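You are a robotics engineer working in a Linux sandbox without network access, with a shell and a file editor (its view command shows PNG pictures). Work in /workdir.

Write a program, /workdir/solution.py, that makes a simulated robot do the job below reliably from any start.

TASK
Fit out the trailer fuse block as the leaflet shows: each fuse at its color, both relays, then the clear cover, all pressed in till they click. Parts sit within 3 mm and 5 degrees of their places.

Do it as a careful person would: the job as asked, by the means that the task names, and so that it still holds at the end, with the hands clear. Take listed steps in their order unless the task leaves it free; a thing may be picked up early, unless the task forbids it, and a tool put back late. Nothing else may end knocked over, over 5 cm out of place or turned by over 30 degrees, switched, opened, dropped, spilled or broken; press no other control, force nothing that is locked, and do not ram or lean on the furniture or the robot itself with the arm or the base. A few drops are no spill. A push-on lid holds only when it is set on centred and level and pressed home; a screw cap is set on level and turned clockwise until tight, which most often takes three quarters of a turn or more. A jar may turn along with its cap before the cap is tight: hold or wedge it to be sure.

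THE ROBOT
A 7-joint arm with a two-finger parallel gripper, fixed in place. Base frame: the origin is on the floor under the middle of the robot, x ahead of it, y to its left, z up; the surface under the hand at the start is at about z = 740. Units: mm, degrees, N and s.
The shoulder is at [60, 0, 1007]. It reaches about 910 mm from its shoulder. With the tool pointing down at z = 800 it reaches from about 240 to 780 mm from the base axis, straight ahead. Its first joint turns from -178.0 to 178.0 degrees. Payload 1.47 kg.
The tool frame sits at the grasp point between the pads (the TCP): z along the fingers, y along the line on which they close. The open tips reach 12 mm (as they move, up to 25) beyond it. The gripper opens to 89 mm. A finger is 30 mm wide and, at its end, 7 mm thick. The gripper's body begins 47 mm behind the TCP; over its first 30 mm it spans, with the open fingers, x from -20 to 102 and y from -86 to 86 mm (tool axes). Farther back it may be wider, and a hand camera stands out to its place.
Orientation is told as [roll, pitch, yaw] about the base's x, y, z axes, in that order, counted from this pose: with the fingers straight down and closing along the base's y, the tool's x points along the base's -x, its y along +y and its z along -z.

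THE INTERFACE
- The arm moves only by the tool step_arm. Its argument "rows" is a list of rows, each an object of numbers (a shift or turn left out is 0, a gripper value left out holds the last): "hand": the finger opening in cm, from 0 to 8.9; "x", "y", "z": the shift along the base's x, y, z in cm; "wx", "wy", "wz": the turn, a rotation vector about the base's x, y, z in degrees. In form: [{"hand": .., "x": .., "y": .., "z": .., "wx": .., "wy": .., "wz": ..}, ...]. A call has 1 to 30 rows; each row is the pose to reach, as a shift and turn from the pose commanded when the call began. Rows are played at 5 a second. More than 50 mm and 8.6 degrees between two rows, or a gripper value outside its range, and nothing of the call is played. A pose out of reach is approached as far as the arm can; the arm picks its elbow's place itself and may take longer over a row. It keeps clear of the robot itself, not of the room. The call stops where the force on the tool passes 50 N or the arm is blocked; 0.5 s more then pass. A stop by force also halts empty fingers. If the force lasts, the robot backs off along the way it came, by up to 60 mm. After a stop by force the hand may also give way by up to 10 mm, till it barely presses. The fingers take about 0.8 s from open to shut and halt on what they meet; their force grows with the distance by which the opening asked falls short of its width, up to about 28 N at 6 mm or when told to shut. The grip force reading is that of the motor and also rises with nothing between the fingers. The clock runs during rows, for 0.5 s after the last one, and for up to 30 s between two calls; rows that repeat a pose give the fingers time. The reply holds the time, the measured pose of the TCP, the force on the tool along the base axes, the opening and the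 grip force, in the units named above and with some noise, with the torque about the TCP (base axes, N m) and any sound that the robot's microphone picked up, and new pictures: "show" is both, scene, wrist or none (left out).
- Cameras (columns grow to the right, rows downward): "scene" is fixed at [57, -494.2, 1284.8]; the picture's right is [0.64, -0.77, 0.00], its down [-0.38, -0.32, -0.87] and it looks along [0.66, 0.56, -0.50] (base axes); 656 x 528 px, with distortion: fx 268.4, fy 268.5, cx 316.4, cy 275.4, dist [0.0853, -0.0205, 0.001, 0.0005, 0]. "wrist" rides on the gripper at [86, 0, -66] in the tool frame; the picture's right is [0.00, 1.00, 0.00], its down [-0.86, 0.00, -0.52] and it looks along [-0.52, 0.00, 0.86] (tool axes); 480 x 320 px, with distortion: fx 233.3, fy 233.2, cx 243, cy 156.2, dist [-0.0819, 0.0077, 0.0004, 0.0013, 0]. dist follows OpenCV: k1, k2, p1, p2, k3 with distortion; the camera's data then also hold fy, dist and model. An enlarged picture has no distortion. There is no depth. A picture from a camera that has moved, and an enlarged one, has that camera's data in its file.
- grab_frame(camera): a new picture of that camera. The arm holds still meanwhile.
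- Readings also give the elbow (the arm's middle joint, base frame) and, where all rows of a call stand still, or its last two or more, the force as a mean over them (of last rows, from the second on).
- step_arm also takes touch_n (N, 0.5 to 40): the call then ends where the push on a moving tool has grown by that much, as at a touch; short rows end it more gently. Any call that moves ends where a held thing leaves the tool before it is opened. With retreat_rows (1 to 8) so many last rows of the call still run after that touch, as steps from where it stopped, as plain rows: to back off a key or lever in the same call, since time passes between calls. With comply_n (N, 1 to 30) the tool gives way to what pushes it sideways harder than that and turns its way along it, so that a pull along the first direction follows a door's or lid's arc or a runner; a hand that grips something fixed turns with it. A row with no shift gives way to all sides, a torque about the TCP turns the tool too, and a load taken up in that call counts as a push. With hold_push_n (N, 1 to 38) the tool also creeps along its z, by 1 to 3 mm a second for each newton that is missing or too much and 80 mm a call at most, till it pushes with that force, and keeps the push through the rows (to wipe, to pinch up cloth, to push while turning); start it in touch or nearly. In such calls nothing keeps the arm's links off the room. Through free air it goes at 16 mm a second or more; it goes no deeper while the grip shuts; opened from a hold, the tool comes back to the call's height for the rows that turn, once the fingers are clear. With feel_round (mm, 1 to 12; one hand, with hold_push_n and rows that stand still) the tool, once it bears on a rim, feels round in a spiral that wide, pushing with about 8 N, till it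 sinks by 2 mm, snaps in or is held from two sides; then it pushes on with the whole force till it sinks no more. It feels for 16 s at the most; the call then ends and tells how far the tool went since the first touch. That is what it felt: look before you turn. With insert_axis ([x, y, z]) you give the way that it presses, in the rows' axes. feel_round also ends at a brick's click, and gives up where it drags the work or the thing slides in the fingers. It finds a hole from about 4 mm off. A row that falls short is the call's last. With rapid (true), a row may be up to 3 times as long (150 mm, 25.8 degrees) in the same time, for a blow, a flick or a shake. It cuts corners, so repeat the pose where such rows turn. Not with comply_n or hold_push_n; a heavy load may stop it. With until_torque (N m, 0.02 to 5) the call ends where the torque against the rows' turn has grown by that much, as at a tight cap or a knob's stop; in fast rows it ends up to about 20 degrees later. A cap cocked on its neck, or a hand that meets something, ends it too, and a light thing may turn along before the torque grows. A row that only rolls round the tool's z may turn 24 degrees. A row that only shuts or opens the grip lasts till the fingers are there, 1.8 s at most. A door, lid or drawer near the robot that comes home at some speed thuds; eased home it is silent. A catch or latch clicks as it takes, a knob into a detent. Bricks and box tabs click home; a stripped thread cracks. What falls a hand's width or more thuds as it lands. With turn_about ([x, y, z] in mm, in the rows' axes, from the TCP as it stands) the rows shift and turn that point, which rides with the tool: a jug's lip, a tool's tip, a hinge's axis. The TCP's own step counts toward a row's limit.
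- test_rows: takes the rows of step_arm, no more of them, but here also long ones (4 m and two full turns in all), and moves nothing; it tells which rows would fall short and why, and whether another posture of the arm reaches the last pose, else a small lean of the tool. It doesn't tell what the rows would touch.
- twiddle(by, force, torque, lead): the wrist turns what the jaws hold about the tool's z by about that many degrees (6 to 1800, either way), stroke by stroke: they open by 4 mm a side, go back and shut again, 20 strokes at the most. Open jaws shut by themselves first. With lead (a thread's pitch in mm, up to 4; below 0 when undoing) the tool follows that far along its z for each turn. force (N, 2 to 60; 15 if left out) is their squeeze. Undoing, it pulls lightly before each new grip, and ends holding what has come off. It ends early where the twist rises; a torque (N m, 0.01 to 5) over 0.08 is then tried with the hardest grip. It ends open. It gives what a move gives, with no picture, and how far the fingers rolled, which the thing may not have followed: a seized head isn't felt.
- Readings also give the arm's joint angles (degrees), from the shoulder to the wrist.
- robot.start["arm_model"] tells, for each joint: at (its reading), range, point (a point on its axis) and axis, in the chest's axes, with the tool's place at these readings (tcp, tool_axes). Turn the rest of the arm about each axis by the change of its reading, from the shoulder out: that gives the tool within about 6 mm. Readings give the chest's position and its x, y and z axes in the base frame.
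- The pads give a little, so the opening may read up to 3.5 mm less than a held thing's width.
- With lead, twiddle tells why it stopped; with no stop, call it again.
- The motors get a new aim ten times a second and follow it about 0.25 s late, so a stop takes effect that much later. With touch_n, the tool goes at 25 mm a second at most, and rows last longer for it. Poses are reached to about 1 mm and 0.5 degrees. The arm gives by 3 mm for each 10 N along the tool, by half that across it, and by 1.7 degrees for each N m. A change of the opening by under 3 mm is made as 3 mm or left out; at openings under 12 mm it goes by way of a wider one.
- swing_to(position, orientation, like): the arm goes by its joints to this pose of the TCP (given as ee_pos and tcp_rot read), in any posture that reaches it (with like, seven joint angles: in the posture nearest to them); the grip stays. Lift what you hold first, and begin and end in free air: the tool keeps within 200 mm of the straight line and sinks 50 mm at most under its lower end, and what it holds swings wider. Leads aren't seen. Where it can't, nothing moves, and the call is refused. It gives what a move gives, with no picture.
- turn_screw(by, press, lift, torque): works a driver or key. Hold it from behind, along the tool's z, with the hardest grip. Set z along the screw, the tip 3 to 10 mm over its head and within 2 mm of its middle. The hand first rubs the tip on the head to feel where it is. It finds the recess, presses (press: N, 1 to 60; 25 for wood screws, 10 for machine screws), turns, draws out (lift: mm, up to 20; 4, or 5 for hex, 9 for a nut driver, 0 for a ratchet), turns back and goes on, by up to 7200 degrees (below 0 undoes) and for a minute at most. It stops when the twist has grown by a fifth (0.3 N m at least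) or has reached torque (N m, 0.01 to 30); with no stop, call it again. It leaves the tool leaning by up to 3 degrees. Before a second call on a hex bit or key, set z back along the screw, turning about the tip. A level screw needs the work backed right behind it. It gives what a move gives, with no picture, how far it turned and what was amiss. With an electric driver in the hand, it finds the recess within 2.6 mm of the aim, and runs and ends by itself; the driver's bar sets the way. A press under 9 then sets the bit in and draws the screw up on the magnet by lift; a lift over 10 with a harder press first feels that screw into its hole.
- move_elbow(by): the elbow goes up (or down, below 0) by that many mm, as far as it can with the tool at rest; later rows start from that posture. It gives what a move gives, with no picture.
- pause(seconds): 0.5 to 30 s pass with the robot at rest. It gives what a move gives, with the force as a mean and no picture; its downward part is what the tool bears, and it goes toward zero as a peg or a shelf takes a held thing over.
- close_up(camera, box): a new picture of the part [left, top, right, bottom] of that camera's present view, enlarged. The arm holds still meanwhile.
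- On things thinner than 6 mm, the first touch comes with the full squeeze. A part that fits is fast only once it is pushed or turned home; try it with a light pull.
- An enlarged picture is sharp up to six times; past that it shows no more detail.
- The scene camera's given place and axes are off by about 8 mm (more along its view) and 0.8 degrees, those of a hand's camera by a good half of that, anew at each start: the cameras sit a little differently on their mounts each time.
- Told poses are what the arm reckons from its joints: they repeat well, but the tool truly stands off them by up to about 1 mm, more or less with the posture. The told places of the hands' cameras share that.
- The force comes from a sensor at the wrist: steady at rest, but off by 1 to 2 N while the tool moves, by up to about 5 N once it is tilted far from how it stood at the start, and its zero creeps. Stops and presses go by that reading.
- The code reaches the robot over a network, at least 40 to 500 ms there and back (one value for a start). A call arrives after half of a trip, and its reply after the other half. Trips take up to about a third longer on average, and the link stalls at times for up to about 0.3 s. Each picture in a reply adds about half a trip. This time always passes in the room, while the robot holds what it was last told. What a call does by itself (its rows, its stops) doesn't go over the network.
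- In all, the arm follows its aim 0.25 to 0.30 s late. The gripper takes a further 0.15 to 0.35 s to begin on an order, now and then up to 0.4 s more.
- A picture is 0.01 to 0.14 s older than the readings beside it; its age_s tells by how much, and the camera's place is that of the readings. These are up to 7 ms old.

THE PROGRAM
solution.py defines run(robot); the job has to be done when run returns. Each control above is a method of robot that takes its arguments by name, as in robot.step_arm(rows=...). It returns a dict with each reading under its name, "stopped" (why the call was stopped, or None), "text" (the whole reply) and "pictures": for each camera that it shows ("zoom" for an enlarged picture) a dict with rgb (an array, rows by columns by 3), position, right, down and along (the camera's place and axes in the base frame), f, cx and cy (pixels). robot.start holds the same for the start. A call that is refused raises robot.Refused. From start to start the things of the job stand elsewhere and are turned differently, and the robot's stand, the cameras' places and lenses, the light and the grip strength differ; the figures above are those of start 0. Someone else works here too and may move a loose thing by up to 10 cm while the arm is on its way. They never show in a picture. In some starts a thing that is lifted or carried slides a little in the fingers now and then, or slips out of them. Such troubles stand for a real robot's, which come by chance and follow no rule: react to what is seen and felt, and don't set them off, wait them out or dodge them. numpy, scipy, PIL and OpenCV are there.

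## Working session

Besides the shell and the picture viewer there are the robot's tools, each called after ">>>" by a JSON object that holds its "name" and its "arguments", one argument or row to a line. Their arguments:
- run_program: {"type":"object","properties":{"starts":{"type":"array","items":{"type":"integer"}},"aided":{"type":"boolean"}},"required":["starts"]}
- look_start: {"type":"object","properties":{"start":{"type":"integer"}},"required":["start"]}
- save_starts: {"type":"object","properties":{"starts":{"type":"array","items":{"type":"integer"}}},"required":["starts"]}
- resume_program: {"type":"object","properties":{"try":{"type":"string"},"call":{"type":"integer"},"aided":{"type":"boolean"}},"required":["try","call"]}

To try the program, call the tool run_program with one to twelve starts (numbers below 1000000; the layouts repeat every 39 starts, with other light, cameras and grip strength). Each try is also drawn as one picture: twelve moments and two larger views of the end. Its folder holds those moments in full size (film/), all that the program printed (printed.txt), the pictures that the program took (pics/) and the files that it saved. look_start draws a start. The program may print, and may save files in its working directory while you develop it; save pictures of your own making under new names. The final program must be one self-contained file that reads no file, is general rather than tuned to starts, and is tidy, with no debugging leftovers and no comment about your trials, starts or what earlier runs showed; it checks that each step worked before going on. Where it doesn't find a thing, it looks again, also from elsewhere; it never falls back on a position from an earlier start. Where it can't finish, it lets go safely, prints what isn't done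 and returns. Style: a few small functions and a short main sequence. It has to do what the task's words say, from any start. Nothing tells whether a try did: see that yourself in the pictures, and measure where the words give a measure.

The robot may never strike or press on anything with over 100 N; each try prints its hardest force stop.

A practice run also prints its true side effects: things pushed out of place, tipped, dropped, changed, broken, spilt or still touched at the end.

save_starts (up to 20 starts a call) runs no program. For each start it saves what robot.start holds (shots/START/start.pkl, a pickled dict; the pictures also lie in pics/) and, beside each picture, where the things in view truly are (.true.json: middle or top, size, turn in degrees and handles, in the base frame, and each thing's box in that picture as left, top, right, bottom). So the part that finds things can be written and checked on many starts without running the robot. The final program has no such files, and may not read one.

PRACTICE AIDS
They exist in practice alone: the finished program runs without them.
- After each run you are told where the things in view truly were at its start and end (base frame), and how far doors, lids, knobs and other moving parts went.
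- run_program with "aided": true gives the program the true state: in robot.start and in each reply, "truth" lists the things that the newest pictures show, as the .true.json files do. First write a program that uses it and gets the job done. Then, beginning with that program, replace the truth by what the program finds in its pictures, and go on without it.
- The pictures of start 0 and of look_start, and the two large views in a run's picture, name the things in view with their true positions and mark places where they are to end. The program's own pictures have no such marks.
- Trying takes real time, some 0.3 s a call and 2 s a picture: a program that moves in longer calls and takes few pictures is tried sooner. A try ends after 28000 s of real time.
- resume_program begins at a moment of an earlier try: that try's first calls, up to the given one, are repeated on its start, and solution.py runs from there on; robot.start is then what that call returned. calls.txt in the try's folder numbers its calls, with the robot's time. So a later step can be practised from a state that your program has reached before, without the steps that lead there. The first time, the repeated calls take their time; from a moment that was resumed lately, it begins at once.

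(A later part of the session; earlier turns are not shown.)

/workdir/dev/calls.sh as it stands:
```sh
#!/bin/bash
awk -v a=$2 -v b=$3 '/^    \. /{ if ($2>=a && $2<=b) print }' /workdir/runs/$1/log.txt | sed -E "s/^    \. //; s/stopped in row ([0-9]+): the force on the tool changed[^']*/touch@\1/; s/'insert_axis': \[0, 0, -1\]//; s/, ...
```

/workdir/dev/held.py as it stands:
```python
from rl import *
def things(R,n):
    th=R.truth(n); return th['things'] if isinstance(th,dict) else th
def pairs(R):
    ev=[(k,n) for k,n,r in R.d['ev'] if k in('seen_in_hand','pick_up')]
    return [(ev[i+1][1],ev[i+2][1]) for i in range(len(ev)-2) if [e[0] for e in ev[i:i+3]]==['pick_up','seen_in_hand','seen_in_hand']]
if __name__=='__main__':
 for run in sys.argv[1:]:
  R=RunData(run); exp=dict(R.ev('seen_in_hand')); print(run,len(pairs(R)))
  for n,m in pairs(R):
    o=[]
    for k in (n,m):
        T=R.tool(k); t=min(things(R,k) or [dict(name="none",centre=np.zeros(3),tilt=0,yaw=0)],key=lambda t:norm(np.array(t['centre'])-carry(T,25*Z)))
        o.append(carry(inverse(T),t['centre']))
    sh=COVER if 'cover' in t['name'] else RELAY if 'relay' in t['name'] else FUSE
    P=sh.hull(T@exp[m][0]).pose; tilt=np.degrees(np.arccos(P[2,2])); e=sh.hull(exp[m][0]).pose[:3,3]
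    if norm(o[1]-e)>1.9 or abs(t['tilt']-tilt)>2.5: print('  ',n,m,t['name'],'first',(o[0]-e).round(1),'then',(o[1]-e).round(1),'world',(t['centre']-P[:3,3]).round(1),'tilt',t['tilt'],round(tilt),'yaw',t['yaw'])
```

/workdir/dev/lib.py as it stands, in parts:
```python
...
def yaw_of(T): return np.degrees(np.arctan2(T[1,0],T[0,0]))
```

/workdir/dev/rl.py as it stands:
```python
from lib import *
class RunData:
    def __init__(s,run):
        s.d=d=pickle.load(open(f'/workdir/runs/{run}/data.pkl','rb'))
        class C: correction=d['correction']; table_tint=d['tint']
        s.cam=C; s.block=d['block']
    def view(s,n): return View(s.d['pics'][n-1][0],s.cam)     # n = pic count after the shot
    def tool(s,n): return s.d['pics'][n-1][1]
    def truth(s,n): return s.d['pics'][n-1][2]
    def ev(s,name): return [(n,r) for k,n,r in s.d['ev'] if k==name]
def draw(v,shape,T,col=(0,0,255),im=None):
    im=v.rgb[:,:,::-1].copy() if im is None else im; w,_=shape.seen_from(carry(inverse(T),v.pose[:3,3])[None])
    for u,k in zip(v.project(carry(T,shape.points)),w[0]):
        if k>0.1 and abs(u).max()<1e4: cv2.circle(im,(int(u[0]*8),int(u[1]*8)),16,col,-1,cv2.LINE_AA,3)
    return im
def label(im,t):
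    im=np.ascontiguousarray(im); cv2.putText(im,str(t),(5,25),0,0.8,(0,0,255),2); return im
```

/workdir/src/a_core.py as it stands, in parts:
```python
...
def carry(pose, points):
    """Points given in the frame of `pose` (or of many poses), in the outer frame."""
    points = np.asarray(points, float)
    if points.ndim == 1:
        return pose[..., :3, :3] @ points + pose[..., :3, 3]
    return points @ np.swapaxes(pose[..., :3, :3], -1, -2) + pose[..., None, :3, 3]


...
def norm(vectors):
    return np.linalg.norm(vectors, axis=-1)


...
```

```bash
cd /workdir; grep -E "^touch_down.* 0 4 " runs/016_start10/log.txt | head -12 | cut -c1-110;  dev/calls.sh 016_start10 125 128; echo; dev/calls.sh 016_start10 329 338; echo;  dev/calls.sh 016_start10 372 377; echo; dev/calls.sh 016_start10 523 526; echo; dev/calls.sh 016_start10 595 609; cd dev; python3 -c "
from held import *
R=RunData('016_start10')
for n in (25,32,46,53,60,67,74,81,88):
    T=R.tool(n); t=min(things(R,n),key=lambda t:norm(np.array(t['centre'])-carry(T,25*Z))); print(n,t['name'],t['centre'],t['tilt'],t['yaw'],t['foot_top_z'])
print(R.block[:3,3],yaw_of(R.block))
"
```

```text
touch_down P([580.3, 71.8, 817.1] r[114, 114, -25]) 0 4 -> 6.25 [pic 25 call 126 cpu 0.0]
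touch_down P([580.3, 74.8, 817.1] r[114, 114, -25]) 0 4 -> 13.35 [pic 25 call 131 cpu 0.0]
touch_down P([580.3, 68.8, 817.1] r[114, 114, -25]) 0 4 -> 9.75 [pic 25 call 135 cpu 0.0]
touch_down P([580.3, 77.8, 817.1] r[114, 114, -25]) 0 4 -> 18.35 [pic 25 call 139 cpu 0.0]
touch_down P([580.3, 65.8, 817.1] r[114, 114, -25]) 0 4 -> 13.45 [pic 25 call 143 cpu 0.0]
touch_down P([580.2, 71.9, 817.4] r[114, 114, -24]) 0 4 -> 3.96 [pic 32 call 194 cpu 0.0]
touch_down P([580.3, 6.5, 818.1] r[-112, 112, 28]) 0 4 -> 3.79 [pic 46 call 278 cpu 0.0]
touch_down P([580.3, -16.1, 817.6] r[-114, 114, 24]) 0 4 -> 3.38 [pic 53 call 330 cpu 0.0]
touch_down P([580.3, -18.5, 817.6] r[-114, 114, 24]) 0 4 -> 5.69 [pic 60 call 373 cpu 0.0]
touch_down P([580.4, -18.4, 811.9] r[-86, -86, -57]) 0 4 -> 4.26 [pic 67 call 416 cpu 0.0]
touch_down P([580.3, -40.5, 817.7] r[-114, 114, 24]) 0 4 -> 3.88 [pic 74 call 475 cpu 0.0]
touch_down P([580.4, -66.5, 817.4] r[-109, 109, 31]) 0 4 -> 5.24 [pic 81 call 524 cpu 0.0]
125 {touch_n: 7} 187.6 [580.4,71.0,827.7] [-0.3,-24.2,-89.8] F [-1.6,-1.1,2.0] w 28.8  
126 {touch_n: 4} 189.4 [581.0,70.8,823.4] [-0.2,-24.1,-89.9] F [0.3,-1.1,-0.7] w 28.8  [touch@6]
127 {touch_n: 13} 191.7 [581.1,71.4,822.3] [0.0,-24.6,-90.0] F [-0.5,-1.0,0.2] w 28.8  [touch@8]
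128  193.6 [581.9,72.3,835.0] [0.0,-24.6,-90.1] F [-0.7,-0.8,-0.1] w 28.8  

329 {touch_n: 7} 504.6 [579.7,-15.9,827.4] [0.1,-24.1,89.9] F [-0.8,-0.6,0.2] w 28.8  
330 {touch_n: 4} 506.8 [581.1,-16.0,821.0] [0.1,-24.1,89.9] F [-0.4,-0.4,0.6] w 28.8  [touch@8]
331 {touch_n: 13} 508.7 [581.1,-16.4,821.0] [0.1,-24.6,90.1] F [-1.4,-0.5,1.6] w 28.8  [touch@6]
332  509.8 [581.2,-16.4,821.0] [0.1,-24.6,90.1] F [-1.3,-0.4,1.9] w 28.8  
333  511.7 [581.0,-16.8,820.1] [0.1,-24.6,90.1] F [-0.9,-0.7,0.2] w 40.6  
334  513.2 [581.2,-16.3,865.3] [0.1,-24.6,90.1] F [-0.9,-0.6,-0.1] w 40.6  
335  515.9 [581.3,-16.3,865.2] [0.1,-24.6,90.1] F [-0.9,-0.8,-0.2] w 0.0  
336 swing  517.9 [580.1,4.4,872.0] [-0.2,0.1,-179.9] F [-0.7,-0.7,-0.3] w 0.0  
337 {touch_n: 6} 520.2 [580.2,3.8,841.1] [-0.2,0.0,179.9] F [-1.3,-1.0,-0.3] w 0.0  
338 {touch_n: 3} 523.5 [580.1,4.0,824.1] [-0.2,0.0,179.9] F [-1.0,-1.0,-0.2] w 0.0  

372 {touch_n: 7} 572.5 [579.9,-18.3,827.3] [0.2,-23.9,89.9] F [-0.9,-1.2,0.3] w 28.8  
373 {touch_n: 4} 574.5 [580.6,-18.4,823.3] [0.2,-23.9,89.9] F [-0.5,-0.5,0.6] w 28.8  [touch@7]
374 {touch_n: 13} 576.6 [580.6,-18.6,822.6] [0.1,-24.4,90.1] F [-1.5,-0.9,1.7] w 28.8  [touch@7]
375  577.7 [580.8,-18.4,822.7] [0.3,-24.1,90.0] F [-1.8,-0.6,2.8] w 28.8  
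376  579.6 [580.3,-18.7,822.3] [0.0,-23.9,90.1] F [-1.2,-1.0,0.0] w 40.6  
377  581.1 [579.9,-18.5,867.2] [0.0,-23.9,90.1] F [-0.9,-1.1,-0.2] w 40.6  

523 {touch_n: 7} 816.6 [579.8,-66.4,827.0] [0.0,-32.1,90.1] F [-0.9,-1.1,0.2] w 28.8  
524 {touch_n: 4} 818.7 [580.7,-66.4,822.6] [-0.1,-32.0,90.1] F [0.0,-0.9,0.0] w 28.8  [touch@6]
525 {touch_n: 13} 820.9 [580.5,-66.8,822.4] [-0.3,-32.5,90.4] F [-1.1,-1.0,1.3] w 28.8  [touch@8]
526  822.0 [581.1,-67.4,835.2] [-0.3,-32.5,90.4] F [-1.2,-0.8,0.6] w 28.8  

595 {touch_n: 7} 924.1 [580.1,-64.2,827.9] [0.2,-24.2,89.9] F [-1.2,-0.8,0.3] w 28.8  
596 {touch_n: 4} 926.1 [580.9,-64.2,822.5] [0.2,-24.2,89.9] F [-0.3,-0.5,0.3] w 28.8  [touch@6]
597 {touch_n: 13} 928.2 [581.2,-64.4,819.1] [0.0,-24.5,90.0] F [-3.7,-0.4,9.5] w 28.8  
598  929.3 [581.1,-64.1,819.2] [0.0,-24.1,89.9] F [1.4,-1.4,0.2] w 28.8  
599  931.2 [580.6,-64.6,819.2] [0.0,-24.1,89.9] F [-1.0,-1.1,0.3] w 40.6  
600  932.8 [580.4,-64.8,864.6] [0.0,-24.1,89.9] F [-1.1,-1.0,0.5] w 40.6  
601  934.9 [580.4,-64.7,864.5] [0.0,-24.1,89.9] F [-1.2,-1.1,0.5] w 0.0  
602 swing  937.1 [580.2,-43.8,872.4] [0.2,0.0,-179.8] F [-1.5,-1.2,0.3] w 0.0  
603 {touch_n: 6} 939.4 [580.1,-44.4,841.4] [0.1,0.0,-180.0] F [-1.3,-0.9,0.2] w 0.0  
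604 {touch_n: 3} 941.7 [580.3,-44.3,832.7] [0.1,0.0,-180.0] F [-1.7,-0.7,0.5] w 0.0  [touch@8]
605 {hold_push_n: 18,comply_n: 1.5,} 944.4 [580.7,-44.7,831.1] [-0.1,0.0,180.0] F [-4.2,-0.6,19.5] w 0.0  
606 {hold_push_n: 26,comply_n: 1.5,} 947.1 [579.5,-44.4,830.3] [0.0,0.8,180.0] F [-4.1,-1.2,27.3] w 0.0  
607 {hold_push_n: 33,comply_n: 1.5,} 949.8 [579.8,-44.3,826.4] [0.2,0.1,180.0] F [-2.9,-1.1,32.3] w 0.0  [heard: snap]
608 {hold_push_n: 1.5,comply_n: 1.5,} 952.5 [573.8,-43.7,827.0] [-0.2,-0.9,-180.0] F [-0.1,-1.6,2.5] w 0.0  
609  953.8 [572.6,-43.5,871.1] [-0.2,-1.0,-179.9] F [-1.5,-1.1,-0.2] w 0.0  
25 green fuse [580.0, 52.0, 829.0] 2 90.0 [812.0, 846.0]
32 green fuse [580.0, 52.0, 835.0] 1 90.0 [818.0, 853.0]
46 blue fuse [581.0, 28.0, 835.0] 0 -90.0 [818.0, 852.0]
53 yellow fuse [580.0, 4.0, 836.0] 0 -90.0 [819.0, 853.0]
60 yellow fuse [581.0, 4.0, 834.0] 1 90.0 [817.0, 852.0]
67 yellow fuse [580.0, 5.0, 835.0] 1 -90.0 [818.0, 853.0]
74 red fuse [580.0, -20.0, 836.0] 1 -90.0 [819.0, 853.0]
81 orange fuse [581.0, -45.0, 835.0] 1 -90.0 [817.0, 852.0]
88 orange fuse [581.0, -45.0, 835.0] 0 -90.0 [818.0, 852.0]
[580.32021904 -40.00130777 740.        ] 0.06645963360572368
```

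```bash
cd /workdir && wc -l src/* && cat src/a_core.py
```

```text
  413 src/a_core.py
   44 src/b_block.py
  209 src/c_vision.py
   53 src/d_find.py
  130 src/e_plan.py
  392 src/f_job.py
 1241 total
"""Fits out the trailer fuse block: five fuses, two relays, then the clear cover.

Lengths are in mm, angles in degrees, and poses are 4 x 4 matrices in the base frame.
"""
from dataclasses import dataclass
from itertools import product

import cv2
import numpy as np
from scipy.optimize import least_squares
from scipy.spatial.transform import Rotation

TABLE = 740.0
X, Y, Z = np.eye(3)
FINGERS_DOWN = np.diag([-1.0, 1.0, -1.0])
RANDOM = np.random.default_rng(0)


class Setback(Exception):
    """A step did not work out; the caller looks again and tries anew."""


class NoWay(Setback):
    """The arm found no way to a posture; another posture may do."""


# ---------------------------------------------------------------- geometry

def shift(vector):
    """Pose (or poses) of a pure shift."""
    vector = np.asarray(vector, float)
    result = np.tile(np.eye(4), vector.shape[:-1] + (1, 1))
    result[..., :3, 3] = vector
    return result


def pose_of(axes, origin=(0, 0, 0)):
    """Pose (or poses) whose axes are the columns of `axes`."""
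    result = shift(np.broadcast_to(origin, np.shape(axes)[:-1]))
    result[..., :3, :3] = axes
    return result


def turn(vector):
    """Pose (or poses) of a pure turn by a rotation vector."""
    return pose_of(Rotation.from_rotvec(vector, degrees=True).as_matrix())


def flat_pose(x, y, z, yaw):
    return shift([x, y, z]) @ turn(yaw * Z)


def carry(pose, points):
    """Points given in the frame of `pose` (or of many poses), in the outer frame."""
    points = np.asarray(points, float)
    if points.ndim == 1:
        return pose[..., :3, :3] @ points + pose[..., :3, 3]
    return points @ np.swapaxes(pose[..., :3, :3], -1, -2) + pose[..., None, :3, 3]


def inverse(pose):
    return np.linalg.inv(pose)


def turn_between(start, end):
    """Rotation vector that takes the axes of `start` to those of `end`."""
    change = end[..., :3, :3] @ np.swapaxes(start[..., :3, :3], -1, -2)
    return Rotation.from_matrix(change).as_rotvec(degrees=True)


def norm(vectors):
    return np.linalg.norm(vectors, axis=-1)


def unit(vectors):
    return vectors / np.maximum(norm(vectors), 1e-9)[..., None]


def grid(*axes):
    return np.array(list(product(*axes)), float)


@dataclass
class Box:
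    pose: np.ndarray
    size: tuple

    def corners(self):
        return carry(self.pose, grid(*[(-0.5, 0.5)] * 3) * self.size)

    def distance(self, points):
        beyond = np.abs((points - self.pose[:3, 3]) @ self.pose[:3, :3]) - np.divide(self.size, 2)
        return norm(np.maximum(beyond, 0)) + np.minimum(beyond.max(-1), 0)


# ---------------------------------------------------------------- the robot's body

def tip_length(opening):
    """How far the finger tips reach beyond the TCP."""
    return np.interp(opening, [0, 9, 29, 42, 59, 75, 89], [24.3, 25.3, 25.2, 24.2, 21.5, 17.3, 12])


def finger_balls(opening):
    """Points (x, y, z, radius) on both fingers, in the tool frame."""
    half, tip = opening / 2, tip_length(opening)
    across = np.linspace(-15, 15, 7)
    one = np.vstack([grid(across, half + np.array([0, 7]), tip - np.array([0, 8, 16]), [0]),
                     grid(across[::3], half + np.array([0, 12]), tip - np.array([18, 30, 42]), [0])])
    return np.vstack([one, one * [1, -1, 1, 1]])


def hand_balls(opening):
    """Balls (x, y, z, radius) that cover the gripper behind its fingers, and the camera."""
    half, tip = opening / 2, tip_length(opening)
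    one = np.array([[0, half + 8, tip - 50, 16], [0, half + 23, tip - 66, 19], [0, 42, -72, 22],
                    [0, 22, -112, 39]])
    middle = [[0, 0, -66, 22], [0, 0, -150, 42], [0, 0, -190, 45], [-42, 0, -115, 20],
              [88, 0, -76, 22], [62, 0, -110, 22]]
    return np.vstack([one, one * [1, -1, 1, 1], middle])


class Kinematics:
    """The arm's chain, for many postures at once."""

    def __init__(self, start):
        model = start["arm_model"]
        chest = shift(start["chest position"])
        self.zero = np.array(model["at"])
        self.low, self.high = np.array(model["range"]).T
        self.points = carry(chest, model["point"])
        self.axes = unit(np.array(model["axis"]))
        axes = Rotation.from_matrix(np.transpose(model["tool_axes"])).as_matrix()
        self.tool = chest @ pose_of(axes, model["tcp"])
        self.shoulder = self.points[0]

    def forward(self, joints):
        """Tool poses, and each joint's place and axis."""
        link, points, axes = np.tile(np.eye(4), (len(joints), 1, 1)), [], []
        for point, axis, angle in zip(self.points, self.axes, (joints - self.zero).T):
            points.append(carry(link, point))
            axes.append(link[:, :3, :3] @ axis)
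            step = turn(angle[:, None] * axis)
            step[:, :3, 3] = point - step[:, :3, :3] @ point
            link = link @ step
        return link @ self.tool, np.stack(points, 1), np.stack(axes, 1)

    def converge(self, goals, joints, steps=25):
        """Postures near `joints` that reach `goals`, and whether each does so within its limits."""
        for _ in range(steps):
            tool, points, axes = self.forward(joints)
            error = np.hstack([goals[:, :3, 3] - tool[:, :3, 3], 200 * np.radians(turn_between(tool, goals))])
            rates = np.concatenate([np.cross(axes, tool[:, None, :3, 3] - points), 200 * axes], 2)
            damped = np.swapaxes(rates, 1, 2) @ rates + 60 * np.eye(6)
            change = np.degrees(rates @ np.linalg.solve(damped, error[..., None]))[..., 0]
            change[:, :6] *= np.minimum(1, 25 / (np.abs(change[:, :6]).max(1, keepdims=True) + 1e-9))
            joints = (joints + change + 180) % 360 - 180
        inside = ((joints > self.low + 8) & (joints < self.high - 8)).all(1)
        return joints, inside & (norm(error) < 1) & (joints[:, 3] > 34)

    def postures(self, goals):
        """Several postures for each goal, with how awkward each is (infinite if it is no solution)."""
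        wrists = (0, 70), (75, 50), (-75, 50), (0, -40)
        seeds = np.array([[-0.5 * q3, 25, q3, 110, *wrist, 0] for q3 in (0, 35, -35) for wrist in wrists])
        reach = carry(goals, -240 * Z) - self.shoulder
        joints = np.tile(seeds, (len(goals), 1))
        joints[:, 0] += np.repeat(np.degrees(np.arctan2(reach[:, 1], reach[:, 0])), len(seeds))
        goals = np.repeat(goals, len(seeds), 0)
        tool = self.forward(joints)[0]
        across = np.einsum("ni,nij->nj", goals[:, :3, 0], tool[:, :3, :2])
        joints[:, 6] = np.degrees(np.arctan2(across[:, 1], across[:, 0]))
        joints, solved = self.converge(goals, joints)
        beyond = np.abs(joints - [0, 20, 0, 100, 0, 40, 0]) - [90, 55, 0, 50, 60, 75, 140]
        cost = np.maximum(beyond, 0) @ [1, 1, 0.5, 2, 0.5, 2, 1.5]
        return joints.reshape(-1, len(seeds), 7), np.where(solved, cost, np.inf).reshape(-1, len(seeds))


class Room:
    """What the robot has to keep clear of: the table top, named boxes, and a map of low clutter."""

    MAP, MAP_SIZE = shift([500, 0, TABLE + 20]), (1400, 2200)
    WOOD, PARTS = 21, 48

    def __init__(self):
        self.boxes = {"robot": Box(shift([-100, 0, 900]), (500, 260, 500)),
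                      "mast": Box(shift([-350, 0, 1200]), (440, 300, 1200))}
        self.heights = np.full(self.MAP_SIZE, self.WOOD, np.uint8)
        self.gaps = {self.WOOD: np.zeros(self.MAP_SIZE)}

    def cells(self, points):
        cells = points[..., :2] - self.MAP[:2, 3] + np.divide(self.MAP_SIZE, 2)
        return np.clip(cells, 0, np.subtract(self.MAP_SIZE, 1)).astype(np.int32)

    def note(self, heights, boxes=()):
        """Takes a newer map of the clutter's heights, with 255 where it shows nothing; `boxes` stand for themselves."""
        self.heights = np.where(heights == 255, self.heights, heights)
        for box in boxes:
            cv2.fillConvexPoly(self.heights, cv2.convexHull(self.cells(box.corners())[:, ::-1].copy()), 0)
        self.gaps = {level: cv2.distanceTransform((self.heights < level).astype(np.uint8), cv2.DIST_L2, 5)
                     for level in (self.WOOD, self.PARTS)}

    def clearance(self, centres, radii, ignore=()):
        """Smallest gap between a set of balls (or each of many sets) and the room."""
        above = centres[..., 2] - TABLE
        gap = np.full_like(above, 500) if "table" in ignore else above
        rows, columns = np.moveaxis(self.cells(centres), -1, 0)
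        for level, gaps in self.gaps.items():
            gap = np.minimum(gap, np.hypot(gaps[rows, columns], np.maximum(above - level, 0)))
        for name, box in self.boxes.items():
            if name not in ignore:
                gap = np.minimum(gap, box.distance(centres))
        return (gap - radii).min(-1)


class Arm:
    """Moves the robot and keeps its latest readings."""

    def __init__(self, robot, room):
        self.robot, self.room, self.chain = robot, room, Kinematics(robot.start)
        self.reply = robot.start
        self.aim = self.pose
        self.load, self.held = np.zeros((0, 4)), None
        self.refused = []

    @property
    def pose(self):
        axes = Rotation.from_euler("xyz", self.reply["tcp_rot"], degrees=True).as_matrix()
        return pose_of(axes @ FINGERS_DOWN, self.reply["ee_pos"])

    @property
    def joints(self):
        return np.array(self.reply["joint angles"], float)

    @property
    def opening(self):
        return self.reply["grip_width"]

    def link_clearance(self, points):
        """Gap between the room and the forearm and wrist, given the joints' places."""
        forearm = points[:, 3, None] + np.linspace(0, 1, 5)[:, None] * (points[:, 5] - points[:, 3])[:, None]
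        return self.room.clearance(np.concatenate([forearm, points[:, 6:]], 1), 55, ignore=("robot",))

    def clearance(self, joints):
        """Gap between the room and the arm, with its hand and load, for each posture."""
        tool, points, _ = self.chain.forward(joints)
        tips = grid([0], np.array([-1, 1]) * (self.opening / 2 + 3), [tip_length(self.opening) - 10], [18])
        balls = np.vstack([tips, hand_balls(self.opening), self.load])
        gap = np.minimum(self.room.clearance(carry(tool, balls[:, :3]), balls[:, 3]), self.link_clearance(points))
        for posture in self.refused:
            gap[np.abs(joints - posture).max(1) < 8] = -np.inf
        return gap

    def approaches(self, goals, rise):
        """For each goal: a posture at `rise` from it that leads straight to it, and how awkward that is."""
        joints, costs = self.chain.postures(goals)
        ends = joints.reshape(-1, 7)
        starts, solved = self.chain.converge(np.repeat(shift(rise) @ goals, joints.shape[1], 0), ends, steps=8)
        solved &= (np.abs(starts - ends).max(1) < 30) & (self.link_clearance(self.chain.forward(ends)[1]) > 8)
        solved &= self.clearance(starts) > -np.inf
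        costs = np.where(solved.reshape(costs.shape), costs + 0.05 * norm(joints - self.joints), np.inf)
        return starts.reshape(joints.shape)[np.arange(len(goals)), costs.argmin(1)], costs.min(1)

    def route(self, goal):
        """Postures along a short, free way to the posture `goal`; None if none is found."""
        ends = np.array([self.joints, goal])
        along = np.linspace(0, 1, 25)[:, None]
        margin = np.minimum(30, self.clearance(ends) - 3)
        margin = np.minimum(30, np.minimum(margin[0] + 150 * along, margin[1] + 150 * (1 - along)))[:, 0]
        straight = ends[0] + along * (ends[1] - ends[0])
        bows = np.hstack([np.sin(np.pi * along), 0.4 * np.sin(2 * np.pi * along)])
        for spread, count in ((0, 1), (7, 150), (15, 200), (30, 400)):
            ways = straight + bows @ RANDOM.normal(0, spread, (count, 2, 7))
            tool = self.chain.forward(ways.reshape(-1, 7))[0][:, :3, 3].reshape(count, -1, 3)
            free = (self.clearance(ways.reshape(-1, 7)).reshape(count, -1) >= margin).all(1)
            free &= ((ways > self.chain.low - 2) & (ways < self.chain.high + 2)).all((1, 2))
            if free.any():
                length = norm(np.diff(tool, axis=1)).sum(1) + norm(np.diff(ways, axis=1)).sum(1)
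                way = ways[np.argmin(np.where(free, length, np.inf))]
                legs = int(max(np.abs(ends[1] - ends[0]) / [30, 30, 40, 30, 50, 50, 120])) + (4 if spread else 1)
                return way[np.linspace(0, 24, legs + 1).round().astype(int)[1:]]
        return None

    def travel(self, goal, joints):
        """Goes through free air to the pose `goal`, in the posture `joints`."""
        way = self.route(joints)
        if way is None:
            raise NoWay("no free way found")
        for pose, posture in zip([*self.chain.forward(way)[0][:-1], goal], way):
            angles = Rotation.from_matrix(pose[:3, :3] @ FINGERS_DOWN).as_euler("xyz", degrees=True)
            try:
                self.reply = self.robot.swing_to(position=pose[:3, 3].tolist(), orientation=angles.tolist(),
                                                 like=posture.tolist())
            except self.robot.Refused as refusal:
                self.refused.append(posture)
                raise NoWay(f"swing refused: {refusal}") from refusal
            self.aim = self.pose if self.reply["stopped"] else pose
            if self.reply["stopped"]:
                raise Setback(self.reply["stopped"])

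    def move(self, goal, step=40.0, rests=1, **options):
        """Goes straight to the pose `goal`; tells whether the move was stopped."""
        offset, spin = goal[:3, 3] - self.aim[:3, 3], turn_between(self.aim, goal)
        count = int(np.clip(np.ceil(max(norm(offset) / step, norm(spin) / 7)), 1, 30 - rests))
        rows = [dict(zip(("x", "y", "z", "wx", "wy", "wz"), np.r_[share * offset / 10, share * spin].tolist()))
                for share in np.minimum(np.arange(1, count + rests + 1) / count, 1)]
        self.reply = self.robot.step_arm(rows=rows, **options)
        if "row's line" in self.reply["text"]:
            share = np.clip((self.pose - self.aim)[:3, 3] @ offset / (offset @ offset + 1e-9), 0, 1)
            self.aim = pose_of((turn(share * spin) @ self.aim)[:3, :3], self.aim[:3, 3] + share * offset)
        elif self.reply["stopped"] or "out of reach" in self.reply["text"]:
            self.aim = self.pose
        else:
            self.aim = goal
        return bool(self.reply["stopped"])

    def move_by(self, vector, **options):
        return self.move(shift(vector) @ self.aim, **options)

    def push(self, force):
        """Pushes straight down for two seconds, giving way sideways; returns the reply's text."""
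        self.reply = self.robot.step_arm(rows=[{"z": 0}] * 10, hold_push_n=force, comply_n=1.5, insert_axis=[0, 0, -1])
        self.aim = self.pose
        return self.reply["text"]

    def grip(self, opening):
        self.reply = self.robot.step_arm(rows=[{"hand": float(opening) / 10}] * 4)


# ---------------------------------------------------------------- the hand camera

class View:
    """An undistorted picture and the place it was taken from."""

    def __init__(self, picture, camera):
        self.rgb, self.camera = picture["rgb"], camera
        self.told = Camera.told_pose(picture)
        self.focal, self.centre = picture["f"], np.array([picture["cx"], picture["cy"]])

    @property
    def pose(self):
        return self.told @ self.camera.correction

    def project(self, points):
        pose = self.pose
        local = (points - pose[:3, 3]) @ pose[:3, :3]
        return self.centre + self.focal * local[..., :2] / np.maximum(local[..., 2:], 1)

    def laid_flat(self, image, frame, size, scale=1.0, border=255, blend=cv2.INTER_NEAREST):
        """An image of this view laid onto the x-y plane of `frame`: rows run along x, columns along y."""
        lens = np.array([[self.focal, 0, self.centre[0]], [0, self.focal, self.centre[1]], [0, 0, 1]])
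        local = inverse(self.pose) @ frame @ shift([(scale - size[0]) / 2, (scale - size[1]) / 2, 0])
        mapping = lens @ (local[:3, [1, 0, 3]] * [scale, scale, 1])
        cells = round(size[1] / scale), round(size[0] / scale)
        return cv2.warpPerspective(image, mapping, cells, flags=blend | cv2.WARP_INVERSE_MAP, borderValue=border)

    def on_level(self, pixels, height):
        """Where the rays through `pixels` meet the level at `height`."""
        pose, pixels = self.pose, np.asarray(pixels, float)
        rays = np.concatenate([(pixels - self.centre) / self.focal, np.ones_like(pixels[..., :1])], -1) @ pose[:3, :3].T
        return pose[:3, 3] + rays * (height - pose[2, 3]) / rays[..., 2:]


class Camera:
    """Aims the hand camera and takes its pictures."""

    def __init__(self, arm):
        self.arm, self.lens = arm, arm.robot.start["pictures"]["wrist"]
        self.mount = inverse(arm.pose) @ self.told_pose(self.lens)
        self.correction, self.table_tint = np.eye(4), np.zeros(2)

    @staticmethod
    def told_pose(picture):
        axes = np.transpose([picture["right"], picture["down"], picture["along"]])
        return pose_of(Rotation.from_matrix(axes).as_matrix(), picture["position"])

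    def shoot(self, target, span):
        """A picture, from where the camera is, that shows `span` mm around `target`."""
        local = carry(inverse(self.arm.pose @ self.mount @ self.correction), target)
        size = np.array(self.lens["rgb"].shape[1::-1])
        half = size / 2 * np.clip(self.lens["f"] * span / local[2] / size[1], 0.1, 0.6)
        middle = np.clip([self.lens["cx"], self.lens["cy"]] + self.lens["f"] * local[:2] / local[2], half, size - half)
        box = np.r_[middle - half, middle + half].round().astype(int).tolist()
        return View(self.arm.robot.close_up(camera="wrist", box=box)["pictures"]["zoom"], self)

    def aim_at(self, target, offset, top=None):
        """Brings the camera to about `offset` from `target`, which then shows above the fingers.

        `top` is the level direction that is to point to the top of the picture.
        """
        outward = unit((target - self.arm.chain.shoulder) * [1, 1, 0])
        goals, costs = [], []
        for back, up, spin in product((0, 40, 90, 150, 230), (0, 50), (0, 30, -30, 70, -70)):
            eye = target + offset - back * outward + up * Z
            sight = unit(target - eye)
            right = unit(np.cross(sight, carry(turn(spin * Z), outward if top is None else top)))
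            camera = pose_of(np.transpose([right, np.cross(sight, right), sight]), eye) @ turn(-15 * X)
            goals.append(camera @ inverse(self.mount))
            costs.append(back + up + abs(spin) * (0.5 if top is None else 3))
        joints, awkward = self.arm.chain.postures(np.array(goals))
        costs = awkward + np.array(costs)[:, None] + 0.1 * norm(joints - self.arm.joints)
        costs[self.arm.clearance(joints.reshape(-1, 7)).reshape(costs.shape) < 30] = np.inf
        for index in np.argsort(costs, None)[:5]:
            goal, posture = np.unravel_index(index, costs.shape)
            try:
                if np.isfinite(costs[goal, posture]):
                    self.arm.travel(goals[goal], joints[goal, posture])
                    return self.arm.move(self.arm.aim)
            except NoWay:
                continue
        raise Setback("no place to look from")

    def look(self, target, offset, span, top=None):
        self.aim_at(target, offset, top)
        return self.shoot(target, span)
```

```bash
cd /workdir && cat src/f_job.py
```

```text
# ---------------------------------------------------------------- the job

@dataclass
class Part:
    name: str
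    tint: str
    shape: Shape
    seat: np.ndarray

    def offset_from_seat(self, pose):
        """How far a pose is off the seat: sideways, upward, and turned."""
        relative = inverse(self.seat) @ pose
        turned = min(norm(turn_between(relative, turn(yaw * Z))) for yaw in (0, 180))
        return norm(relative[:2, 3]), relative[2, 3], turned

    def stands_in_seat(self, pose):
        sideways, upward, turned = self.offset_from_seat(pose)
        return sideways < 4 and -4 < upward < 14 and turned < 10

    def goals(self):
        """Where the part is let go of, just short of its click."""
        return [shift((2 if self.shape is COVER else 5) * Z) @ self.seat @ turn(yaw * Z) for yaw in (0, 180)]


class Bench:
    """Knows where the block and the loose things are."""

    def __init__(self, arm):
        self.arm, self.room, self.camera = arm, arm.room, Camera(arm)
        self.block, self.guesses, self.fitted = None, {}, []

    def find_block(self):
        """Looks around from high up till a view centred on the block confirms it."""
        self.room.boxes["leaflet"] = Box(shift([700, 0, TABLE]), (1000, 2000, 540))
        shoulder = self.arm.chain.shoulder * [1, 1, 0]
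        side = np.sign(self.arm.pose[1, 3])
        for heading in side * np.array([0, 30, -30, 60, -60]):
            frame = shift(shoulder) @ turn(heading * Z) @ shift([500, 0, TABLE])
            for _ in range(2):
                target = frame[:3, 3]
                eye = shoulder + 450 * unit(unit((target - shoulder) * [1, 1, 0]) + 0.5 * X) + 1260 * Z
                view = self.camera.look(target, eye - target, 1000)
                score, frame = match_block(view, frame, 900, range(-60, 61, 5), 5)
                score, frame = match_block(view, frame, 400, range(-4, 5), 2.5)
                if score > 0.7 and norm(frame[:3, 3] - target) < 120:
                    return frame
                if score < 0.55:
                    break
        raise Setback("the fuse block is not in sight")

    def fence(self, block):
        """Takes the block as the middle of the workplace and keeps the arm inside it."""
        self.block = block
        self.room.boxes.update(block_boxes(block))
        for name, middle in (("back", [1430, 0, 0]), ("left", [0, 1600, 0]), ("right", [0, -1750, 0])):
            self.room.boxes[name] = Box(block @ shift(middle), (2000, 2000, 4000))

    def overview(self, back=0):
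        """Pictures that cover the workplace."""
        axes = self.block[:3, :3]
        return [self.camera.look(carry(self.block, [x, y, 0]), axes @ [-x / 2 - back, -0.15 * y, 430], 1000, axes @ X)
                for x, y in ((-120, 380), (150, 380), (150, 0), (170, -360), (-120, -360), (-120, 0))]

    def read_label(self):
        """Views the label from several sides; returns its colours in the order of the sockets."""
        axes, label = self.block[:3, :3], carry(self.block, LABEL.mean(0))
        views = []
        for aside, offset, spin in ((100, [0, 0, 220], 0), (-100, [0, 0, 220], 0), (0, [-20, -80, 180], -70),
                                    (0, [-70, 0, 320], 0), (0, [-20, 80, 180], 70)):
            self.camera.aim_at(label + axes @ Y * aside, axes @ offset, carry(turn(spin * Z), axes @ X))
            views.append(self.camera.shoot(label, 150))
        block, colours = calibrate(self.camera, views, self.block)
        self.fence(block)
        return colours

    def get_bearings(self):
        """Finds the block, the leaflet and the loose things; returns the parts in the order of fitting."""
        self.fence(self.find_block())
        self.room.boxes["leaflet"] = Box(self.block @ shift([310, 0, 0]), (400, 900, 540))
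        views = self.overview()
        self.camera.table_tint += np.median([tints_of(view)[::4, ::4] for view in views], (0, 1, 2))
        colours = self.read_label()
        leaflet, quality = fit_leaflet(views, self.block)
        if quality > 0.4:
            self.room.boxes["leaflet"] = leaflet
        self.take_stock(views)
        return self.parts_list(colours)

    def parts_list(self, colours):
        seat = lambda row, height: self.block @ shift([0, row, height])
        return ([Part(f"{colour} fuse", colour, FUSE, seat(row, 52.0)) for colour, row in zip(colours, FUSE_ROWS)]
                + [Part(f"relay {n + 1}", "relay", RELAY, seat(row, 54.9)) for n, row in enumerate(RELAY_ROWS)]
                + [Part("cover", "cover", COVER, seat(0, 50.0))])

    def sightings(self, view, tint):
        """Places where a view shows something that may be a loose part of this tint."""
        label = Box(self.block @ shift(LABEL[0] * [1, 0, 1]), (26, 240, 1))
        hidden = [label, *(self.room.boxes[name] for name in ("leaflet", *self.fitted))]
        if tint == "cover":
            return blobs(view, tint, TABLE + 35, 15, (3000, 40000), hidden[1:2])
        return blobs(view, tint, TABLE + 15, *((12, (400, 2600)) if tint == "relay" else (5, (120, 1600))), hidden)

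    def map_clutter(self, view, cleared=()):
        names = ("leaflet", "cover", "board", "wires", "base", "bar", *self.fitted)
        boxes = [self.room.boxes[name] for name in names if name in self.room.boxes]
        boxes = [Box(box.pose, np.add(box.size, 4)) for box in boxes]
        self.room.note(clutter(view, boxes, cleared), [Box(box.pose, np.add(box.size, 6)) for box in boxes])

    def take_stock(self, views):
        """Notes where parts may lie, the likeliest places first, and what else is on the table."""
        for tint in (*FUSE_COLOURS, "relay", "cover"):
            places = [place for view in views for place in self.sightings(view, tint)]
            local = [carry(inverse(self.block), place) for place in places]
            doubt = [(abs(x) < 60 and abs(y) < 120) + 2 * (abs(x - 30) > 320 or abs(y) > 580) for x, y, _ in local]
            self.guesses[tint] = []
            for index in np.argsort(doubt, kind="stable"):
                if all(norm(places[index] - known) > 35 for known in self.guesses[tint]):
                    self.guesses[tint].append(places[index])
        if self.guesses["cover"]:
            starts = [flat_pose(*place[:2], TABLE + 25.5, yaw) for place in self.guesses["cover"] for yaw in range(0, 180, 20)]
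            pose = fit(COVER, "cover", views, starts, ON_TABLE, (20, 10, 5, 2.5))[0]
            self.room.boxes["cover"] = COVER.hull(pose, 2)
            self.guesses["cover"].insert(0, pose[:3, 3])
        for view in views:
            self.map_clutter(view)

    def inspect(self, part, guess):
        """Looks at a place from three sides; returns the pose of the part there, or None."""
        nearest = lambda view, place: min(self.sightings(view, part.tint), key=lambda seen: norm(seen - place), default=None)
        span, height = (290, 370) if part.shape is COVER else (90, 330)
        for _ in range(3):
            wide = self.camera.look(guess, height * Z, 1000)
            guess, aimed = nearest(wide, guess), guess
            if guess is None:
                return None
            if norm((guess - aimed)[:2]) < 35:
                break
        outward = unit((guess - self.arm.chain.shoulder) * [1, 1, 0])
        views = [self.camera.shoot(guess, span)]
        views += [self.camera.look(guess, side * np.cross(Z, outward) - 50 * outward + (height - 80) * Z, span)
                  for side in (125, -125)]
        seen = [(view, place) for view in views if (place := nearest(view, guess)) is not None]
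        middle = meeting_point(*zip(*seen)) if len(seen) > 1 else guess
        if part.shape is COVER:
            pose, quality = fit_cover(views, middle - 25 * Z)
            self.room.boxes.pop("cover", None)
        else:
            pose, quality = fit_part(part.shape, part.tint, views, middle - (0.35 * part.shape.size[1]) * Z)
        if quality < 0.33:
            return None
        self.map_clutter(wide, [part.shape.hull(pose, 2)])
        return pose

    def locate(self, part):
        """The part's pose; where it is not at any noted place, the whole workplace is searched anew."""
        for back in (None, 0, 120):
            if back is not None:
                self.take_stock(self.overview(back))
            guesses = self.guesses[part.tint]
            while guesses:
                pose = self.inspect(part, guesses.pop(0))
                if pose is not None:
                    guesses.insert(0, pose[:3, 3])
                    return pose
        return None

    def free_spots(self, shape):
        """Poses flat on the open table before the block, the roomiest first, with the blades pointing sideways."""
        poses = np.array([self.block @ flat_pose(x, y, shape.size[1] / 2, yaw) @ LYING
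                          for x, y, yaw in grid(range(-210, -100, 20), range(-330, 331, 30), (0, 180))])
        behind = carry(poses, [[0, 0, 0], [0, 0, 45], [0, 0, 90]])
        gaps = self.room.clearance(behind, np.array([0, -5, -10]), ("table",))
        radius = norm(poses[:, :2, 3] - self.arm.chain.shoulder[:2])
        return poses[np.argsort(0.1 * np.abs(radius - 400) - gaps.clip(0, 60) + RANDOM.uniform(0, 4, len(poses)))]


def touch_down(arm, goal, beyond, force):
    """Lowers the tool to `goal` and `beyond` mm past it, till it touches; returns its height over `goal`."""
    if not arm.move(shift(10 * Z) @ goal, step=5, touch_n=force + 3):
        arm.move(shift(-beyond * Z) @ goal, step=1.5, touch_n=force)
    return (arm.pose - goal)[2, 3]


def check_place(bench, part, pose):
    """Looks at the part from where the hand hovers; returns its exact pose, unless it has been moved."""
    view = bench.camera.shoot(pose[:3, 3], 1.2 * part.shape.size.max() + 30)
    seen, quality = fit(part.shape, part.tint, [view], [pose] * 3, ON_TABLE, (2, 1, 0.4))
    if part.shape is COVER:
        return pose
    if quality < 0.3 or norm((seen - pose)[:3, 3]) > 4 or norm(turn_between(seen, pose)) > 5:
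        raise Setback(f"the {part.name} is no longer where it was")
    return seen


def seen_in_hand(bench, part, expected):
    """The held part's pose in the tool's frame, as the camera sees it, and the quality of the fit."""
    tool = bench.arm.pose
    view = bench.camera.shoot((tool @ expected)[:3, 3], 300 if part.shape is COVER else 50)
    return expected, 1
    pose, quality = fit(part.shape, part.tint, [view], [tool @ expected] * 6, (1, 0.3, 1, 0, 1, 0), (2.5, 1.2, 0.6, 0.3), tool[:3, :3])
    return inverse(tool) @ pose, quality


def check_grip(arm, width):
    if not width - 4 < arm.opening < width + 2.5:
        raise Setback(f"the fingers stand {arm.opening:.0f} mm apart instead of {width:.0f}")


def pick_up(bench, part, pose, plan):
    """Grips the part; returns its pose in the tool's frame."""
    arm = bench.arm
    arm.travel(shift(HOVER) @ pose @ plan.grasp, plan.pick_posture)
    arm.grip(plan.opening)
    pose = check_place(bench, part, pose)
    goal = pose @ plan.grasp
    arm.move(shift(HOVER) @ goal)
    tip_height = carry(goal, finger_balls(plan.opening)[:, :3])[:, 2].min() - TABLE
    to_table = tip_height < 2.5
    height = touch_down(arm, goal, tip_height + 3 if to_table else 0, 3)
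    if height > 2.5:
        raise Setback(f"the fingers met something beside the {part.name}")
    if to_table:
        pose = shift((height + tip_height) * Z) @ pose
        arm.move_by(tip_height * Z)
    arm.grip(0)
    check_grip(arm, plan.width)
    held = inverse(arm.pose) @ pose
    held[1, 3] = 0
    arm.held, arm.taken_as = held, pose
    arm.load = np.c_[carry(held, np.linspace(-0.4, 0.4, 5)[:, None] * part.shape.size * Y), [part.shape.size[0] * 0.75] * 5]
    return held


def carry_over(bench, part, plan, held):
    """Carries the part to above its goal; returns its pose in the tool's frame, allowing for a slide."""
    arm = bench.arm
    before = seen_in_hand(bench, part, held)[0]
    if arm.move_by(HOVER, step=5, touch_n=30):
        raise Setback(f"lifting the {part.name} was stopped: {arm.reply['stopped']}")
    arm.travel(shift(HOVER) @ plan.goal @ inverse(held), plan.place_posture)
    check_grip(arm, plan.width)
    if before is not None:
        after, quality = seen_in_hand(bench, part, before)
        slide = after @ inverse(before)
        if quality > 0.3 and (norm((after - before)[:3, 3]) > 1.2 or norm(turn_between(before, after)) > 2.5):
            pass
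    return held


def release(arm, opening):
    arm.grip(opening)
    arm.load, arm.held = np.zeros((0, 4)), None
    arm.move_by(HOVER, step=15)


def insert(bench, part, plan, held):
    """Lowers the held part into its socket, trying a little to each side where it does not go in."""
    arm = bench.arm
    along_pads = np.cross(Z, arm.aim[:3, 1])
    for offset in (0, 3, -3, 6, -6):
        goal = shift(offset * along_pads) @ plan.goal @ inverse(held)
        arm.move(shift((arm.aim - goal)[2, 3] * Z) @ goal)
        height = touch_down(arm, goal, 0, 4)
        if 1 < height < 10:
            arm.move(shift(-4 * Z) @ goal, step=1.5, touch_n=13)
            height = (arm.pose - goal)[2, 3]
        check_grip(arm, plan.width)
        if height < 5:
            arm.move(shift((arm.pose - arm.aim)[2, 3] * Z) @ arm.aim)
            return release(arm, plan.opening)
        arm.move(shift(max(height + 5, 18) * Z) @ goal)
    raise Setback(f"the {part.name} does not go in")


def press_home(bench, part):
    """Presses the part in with the shut fingers till it clicks, and feels how deep it sits."""
    arm = bench.arm
    top = part.seat @ shift((part.shape.size[2] / 2 + tip_length(0)) * Z)
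    tools = np.array([top @ turn(yaw * Z) @ pose_of(FINGERS_DOWN) for yaw in (0, 180)])
    postures, costs = arm.approaches(tools, HOVER)
    costs += 10 * (15 - hand_gaps(bench.room, tools, 0)[1]).clip(0)
    goal = tools[costs.argmin()]
    arm.grip(0)
    arm.travel(shift(HOVER) @ goal, postures[costs.argmin()])
    height = touch_down(arm, shift(4 * Z) @ goal, 7, 3) + 4
    clicked = False
    if -2.5 < height < 13:
        clicked = any("heard" in arm.push(force) for force in (18, 26, 33, 38, 38))
        arm.push(1.5)
        height = (arm.pose - goal)[2, 3]
    arm.move_by(HOVER)
    if not clicked and abs(height) > 1.5:
        raise Setback(f"the {part.name} did not click")


def slide_out(bench, part, pose):
    """Slides a part that the fingers cannot get round into the open."""
    arm, plan = bench.arm, plan_slide(bench.arm, part.shape, pose)
    if plan is None:
        raise Setback(f"the {part.name} is out of reach")
    tool, posture, slide = plan
    arm.grip(0)
    arm.travel(shift(HOVER) @ tool, posture)
    if abs(touch_down(arm, tool, 6, 3)) < 5:
        arm.move_by(slide, step=5, hold_push_n=5, insert_axis=[0, 0, -1])
        bench.guesses[part.tint][0] = pose[:3, 3] + slide
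    arm.move_by(HOVER)


def lay_out(bench, part, pose):
    """Lays a part where it can be taken the right way for its socket; tells whether there was a way to."""
    arm, shape = bench.arm, part.shape
    for spot in bench.free_spots(shape)[:4]:
        goals = [resting(shape, spot @ turn(roll * Z)) for roll in (0, 90, 180, 270)]
        plan = plan_transfer(arm, shape, pose, goals[::2] if abs(pose[2, 0]) < 0.6 else goals, TABLE + 2)
        if plan and plan_transfer(arm, shape, plan.goal, part.goals(), TABLE + BAR_TOP + 1.5):
            held = carry_over(bench, part, plan, pick_up(bench, part, pose, plan))
            touch_down(arm, plan.goal @ inverse(held), 4, 3)
            bench.guesses[part.tint][0] = plan.goal[:3, 3]
            release(arm, plan.opening + 4)
            return True
    return False


def put_down(bench, part, held):
    """Sets the held part down at a free spot of the table, the way up that it was taken."""
    arm, shape = bench.arm, part.shape
    for spot in bench.free_spots(shape)[:12]:
        poses = np.array([resting(shape, pose_of((turn(yaw * Z) @ arm.taken_as)[:3, :3], spot[:3, 3])) for yaw in range(0, 360, 20)])
        tools = poses @ inverse(held)
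        postures, costs = arm.approaches(tools, HOVER)
        gaps = np.min([*hand_gaps(bench.room, tools, arm.opening + 12),
                       bench.room.clearance(carry(poses, shape.points), 8, ("table",))], 0)
        costs = np.where(gaps > 3, costs, np.inf)
        if np.isfinite(costs.min()):
            arm.travel(shift(HOVER) @ tools[costs.argmin()], postures[costs.argmin()])
            touch_down(arm, tools[costs.argmin()], 8, 3)
            bench.guesses[part.tint].insert(0, poses[costs.argmin(), :3, 3])
            return


def let_go(bench, part):
    """After a setback: sets down what the fingers hold, and lifts the hand clear."""
    arm = bench.arm
    if arm.held is not None and arm.opening > 5:
        arm.move_by(max(0, TABLE + 130 - arm.pose[2, 3]) * Z, step=10)
        try:
            put_down(bench, part, arm.held)
        except Setback as setback:
            print(f"{part.name}: {setback}")
        if not arm.reply["stopped"]:
            arm.move_by(-150 * Z, step=5, touch_n=4)
    if arm.opening > 3:
        arm.grip(min(arm.opening + 10, 89))
    arm.load, arm.held = np.zeros((0, 4)), None
    arm.move_by(max(0, TABLE + 130 - arm.pose[2, 3]) * Z, step=15)


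def install(bench, part):
    """Brings one part into its socket and presses it home; tells whether that succeeded."""
    for _ in range(6):
        try:
            pose = bench.locate(part)
            if pose is None:
                return False
            if not part.stands_in_seat(pose):
                plan = plan_transfer(bench.arm, part.shape, pose, part.goals(), TABLE + BAR_TOP + 1.5)
                if plan is None:
                    if part.shape is COVER or not lay_out(bench, part, pose):
                        slide_out(bench, part, pose)
                    continue
                insert(bench, part, plan, carry_over(bench, part, plan, pick_up(bench, part, pose, plan)))
                bench.guesses[part.tint][0] = part.seat[:3, 3]
            press_home(bench, part)
        except Setback as setback:
            print(f"{part.name}: {setback}")
            let_go(bench, part)
        else:
            bench.guesses[part.tint].pop(0)
            bench.room.boxes[part.name] = Box(part.seat, part.shape.size)
            bench.fitted.append(part.name)
            return True
    return False


def run(robot):
    bench = Bench(Arm(robot, Room()))
    parts = bench.get_bearings()
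    missing = [part.name for part in parts if not install(bench, part)]
    print("Not done: " + ", ".join(missing) if missing else "The fuse block is fitted out.")
```

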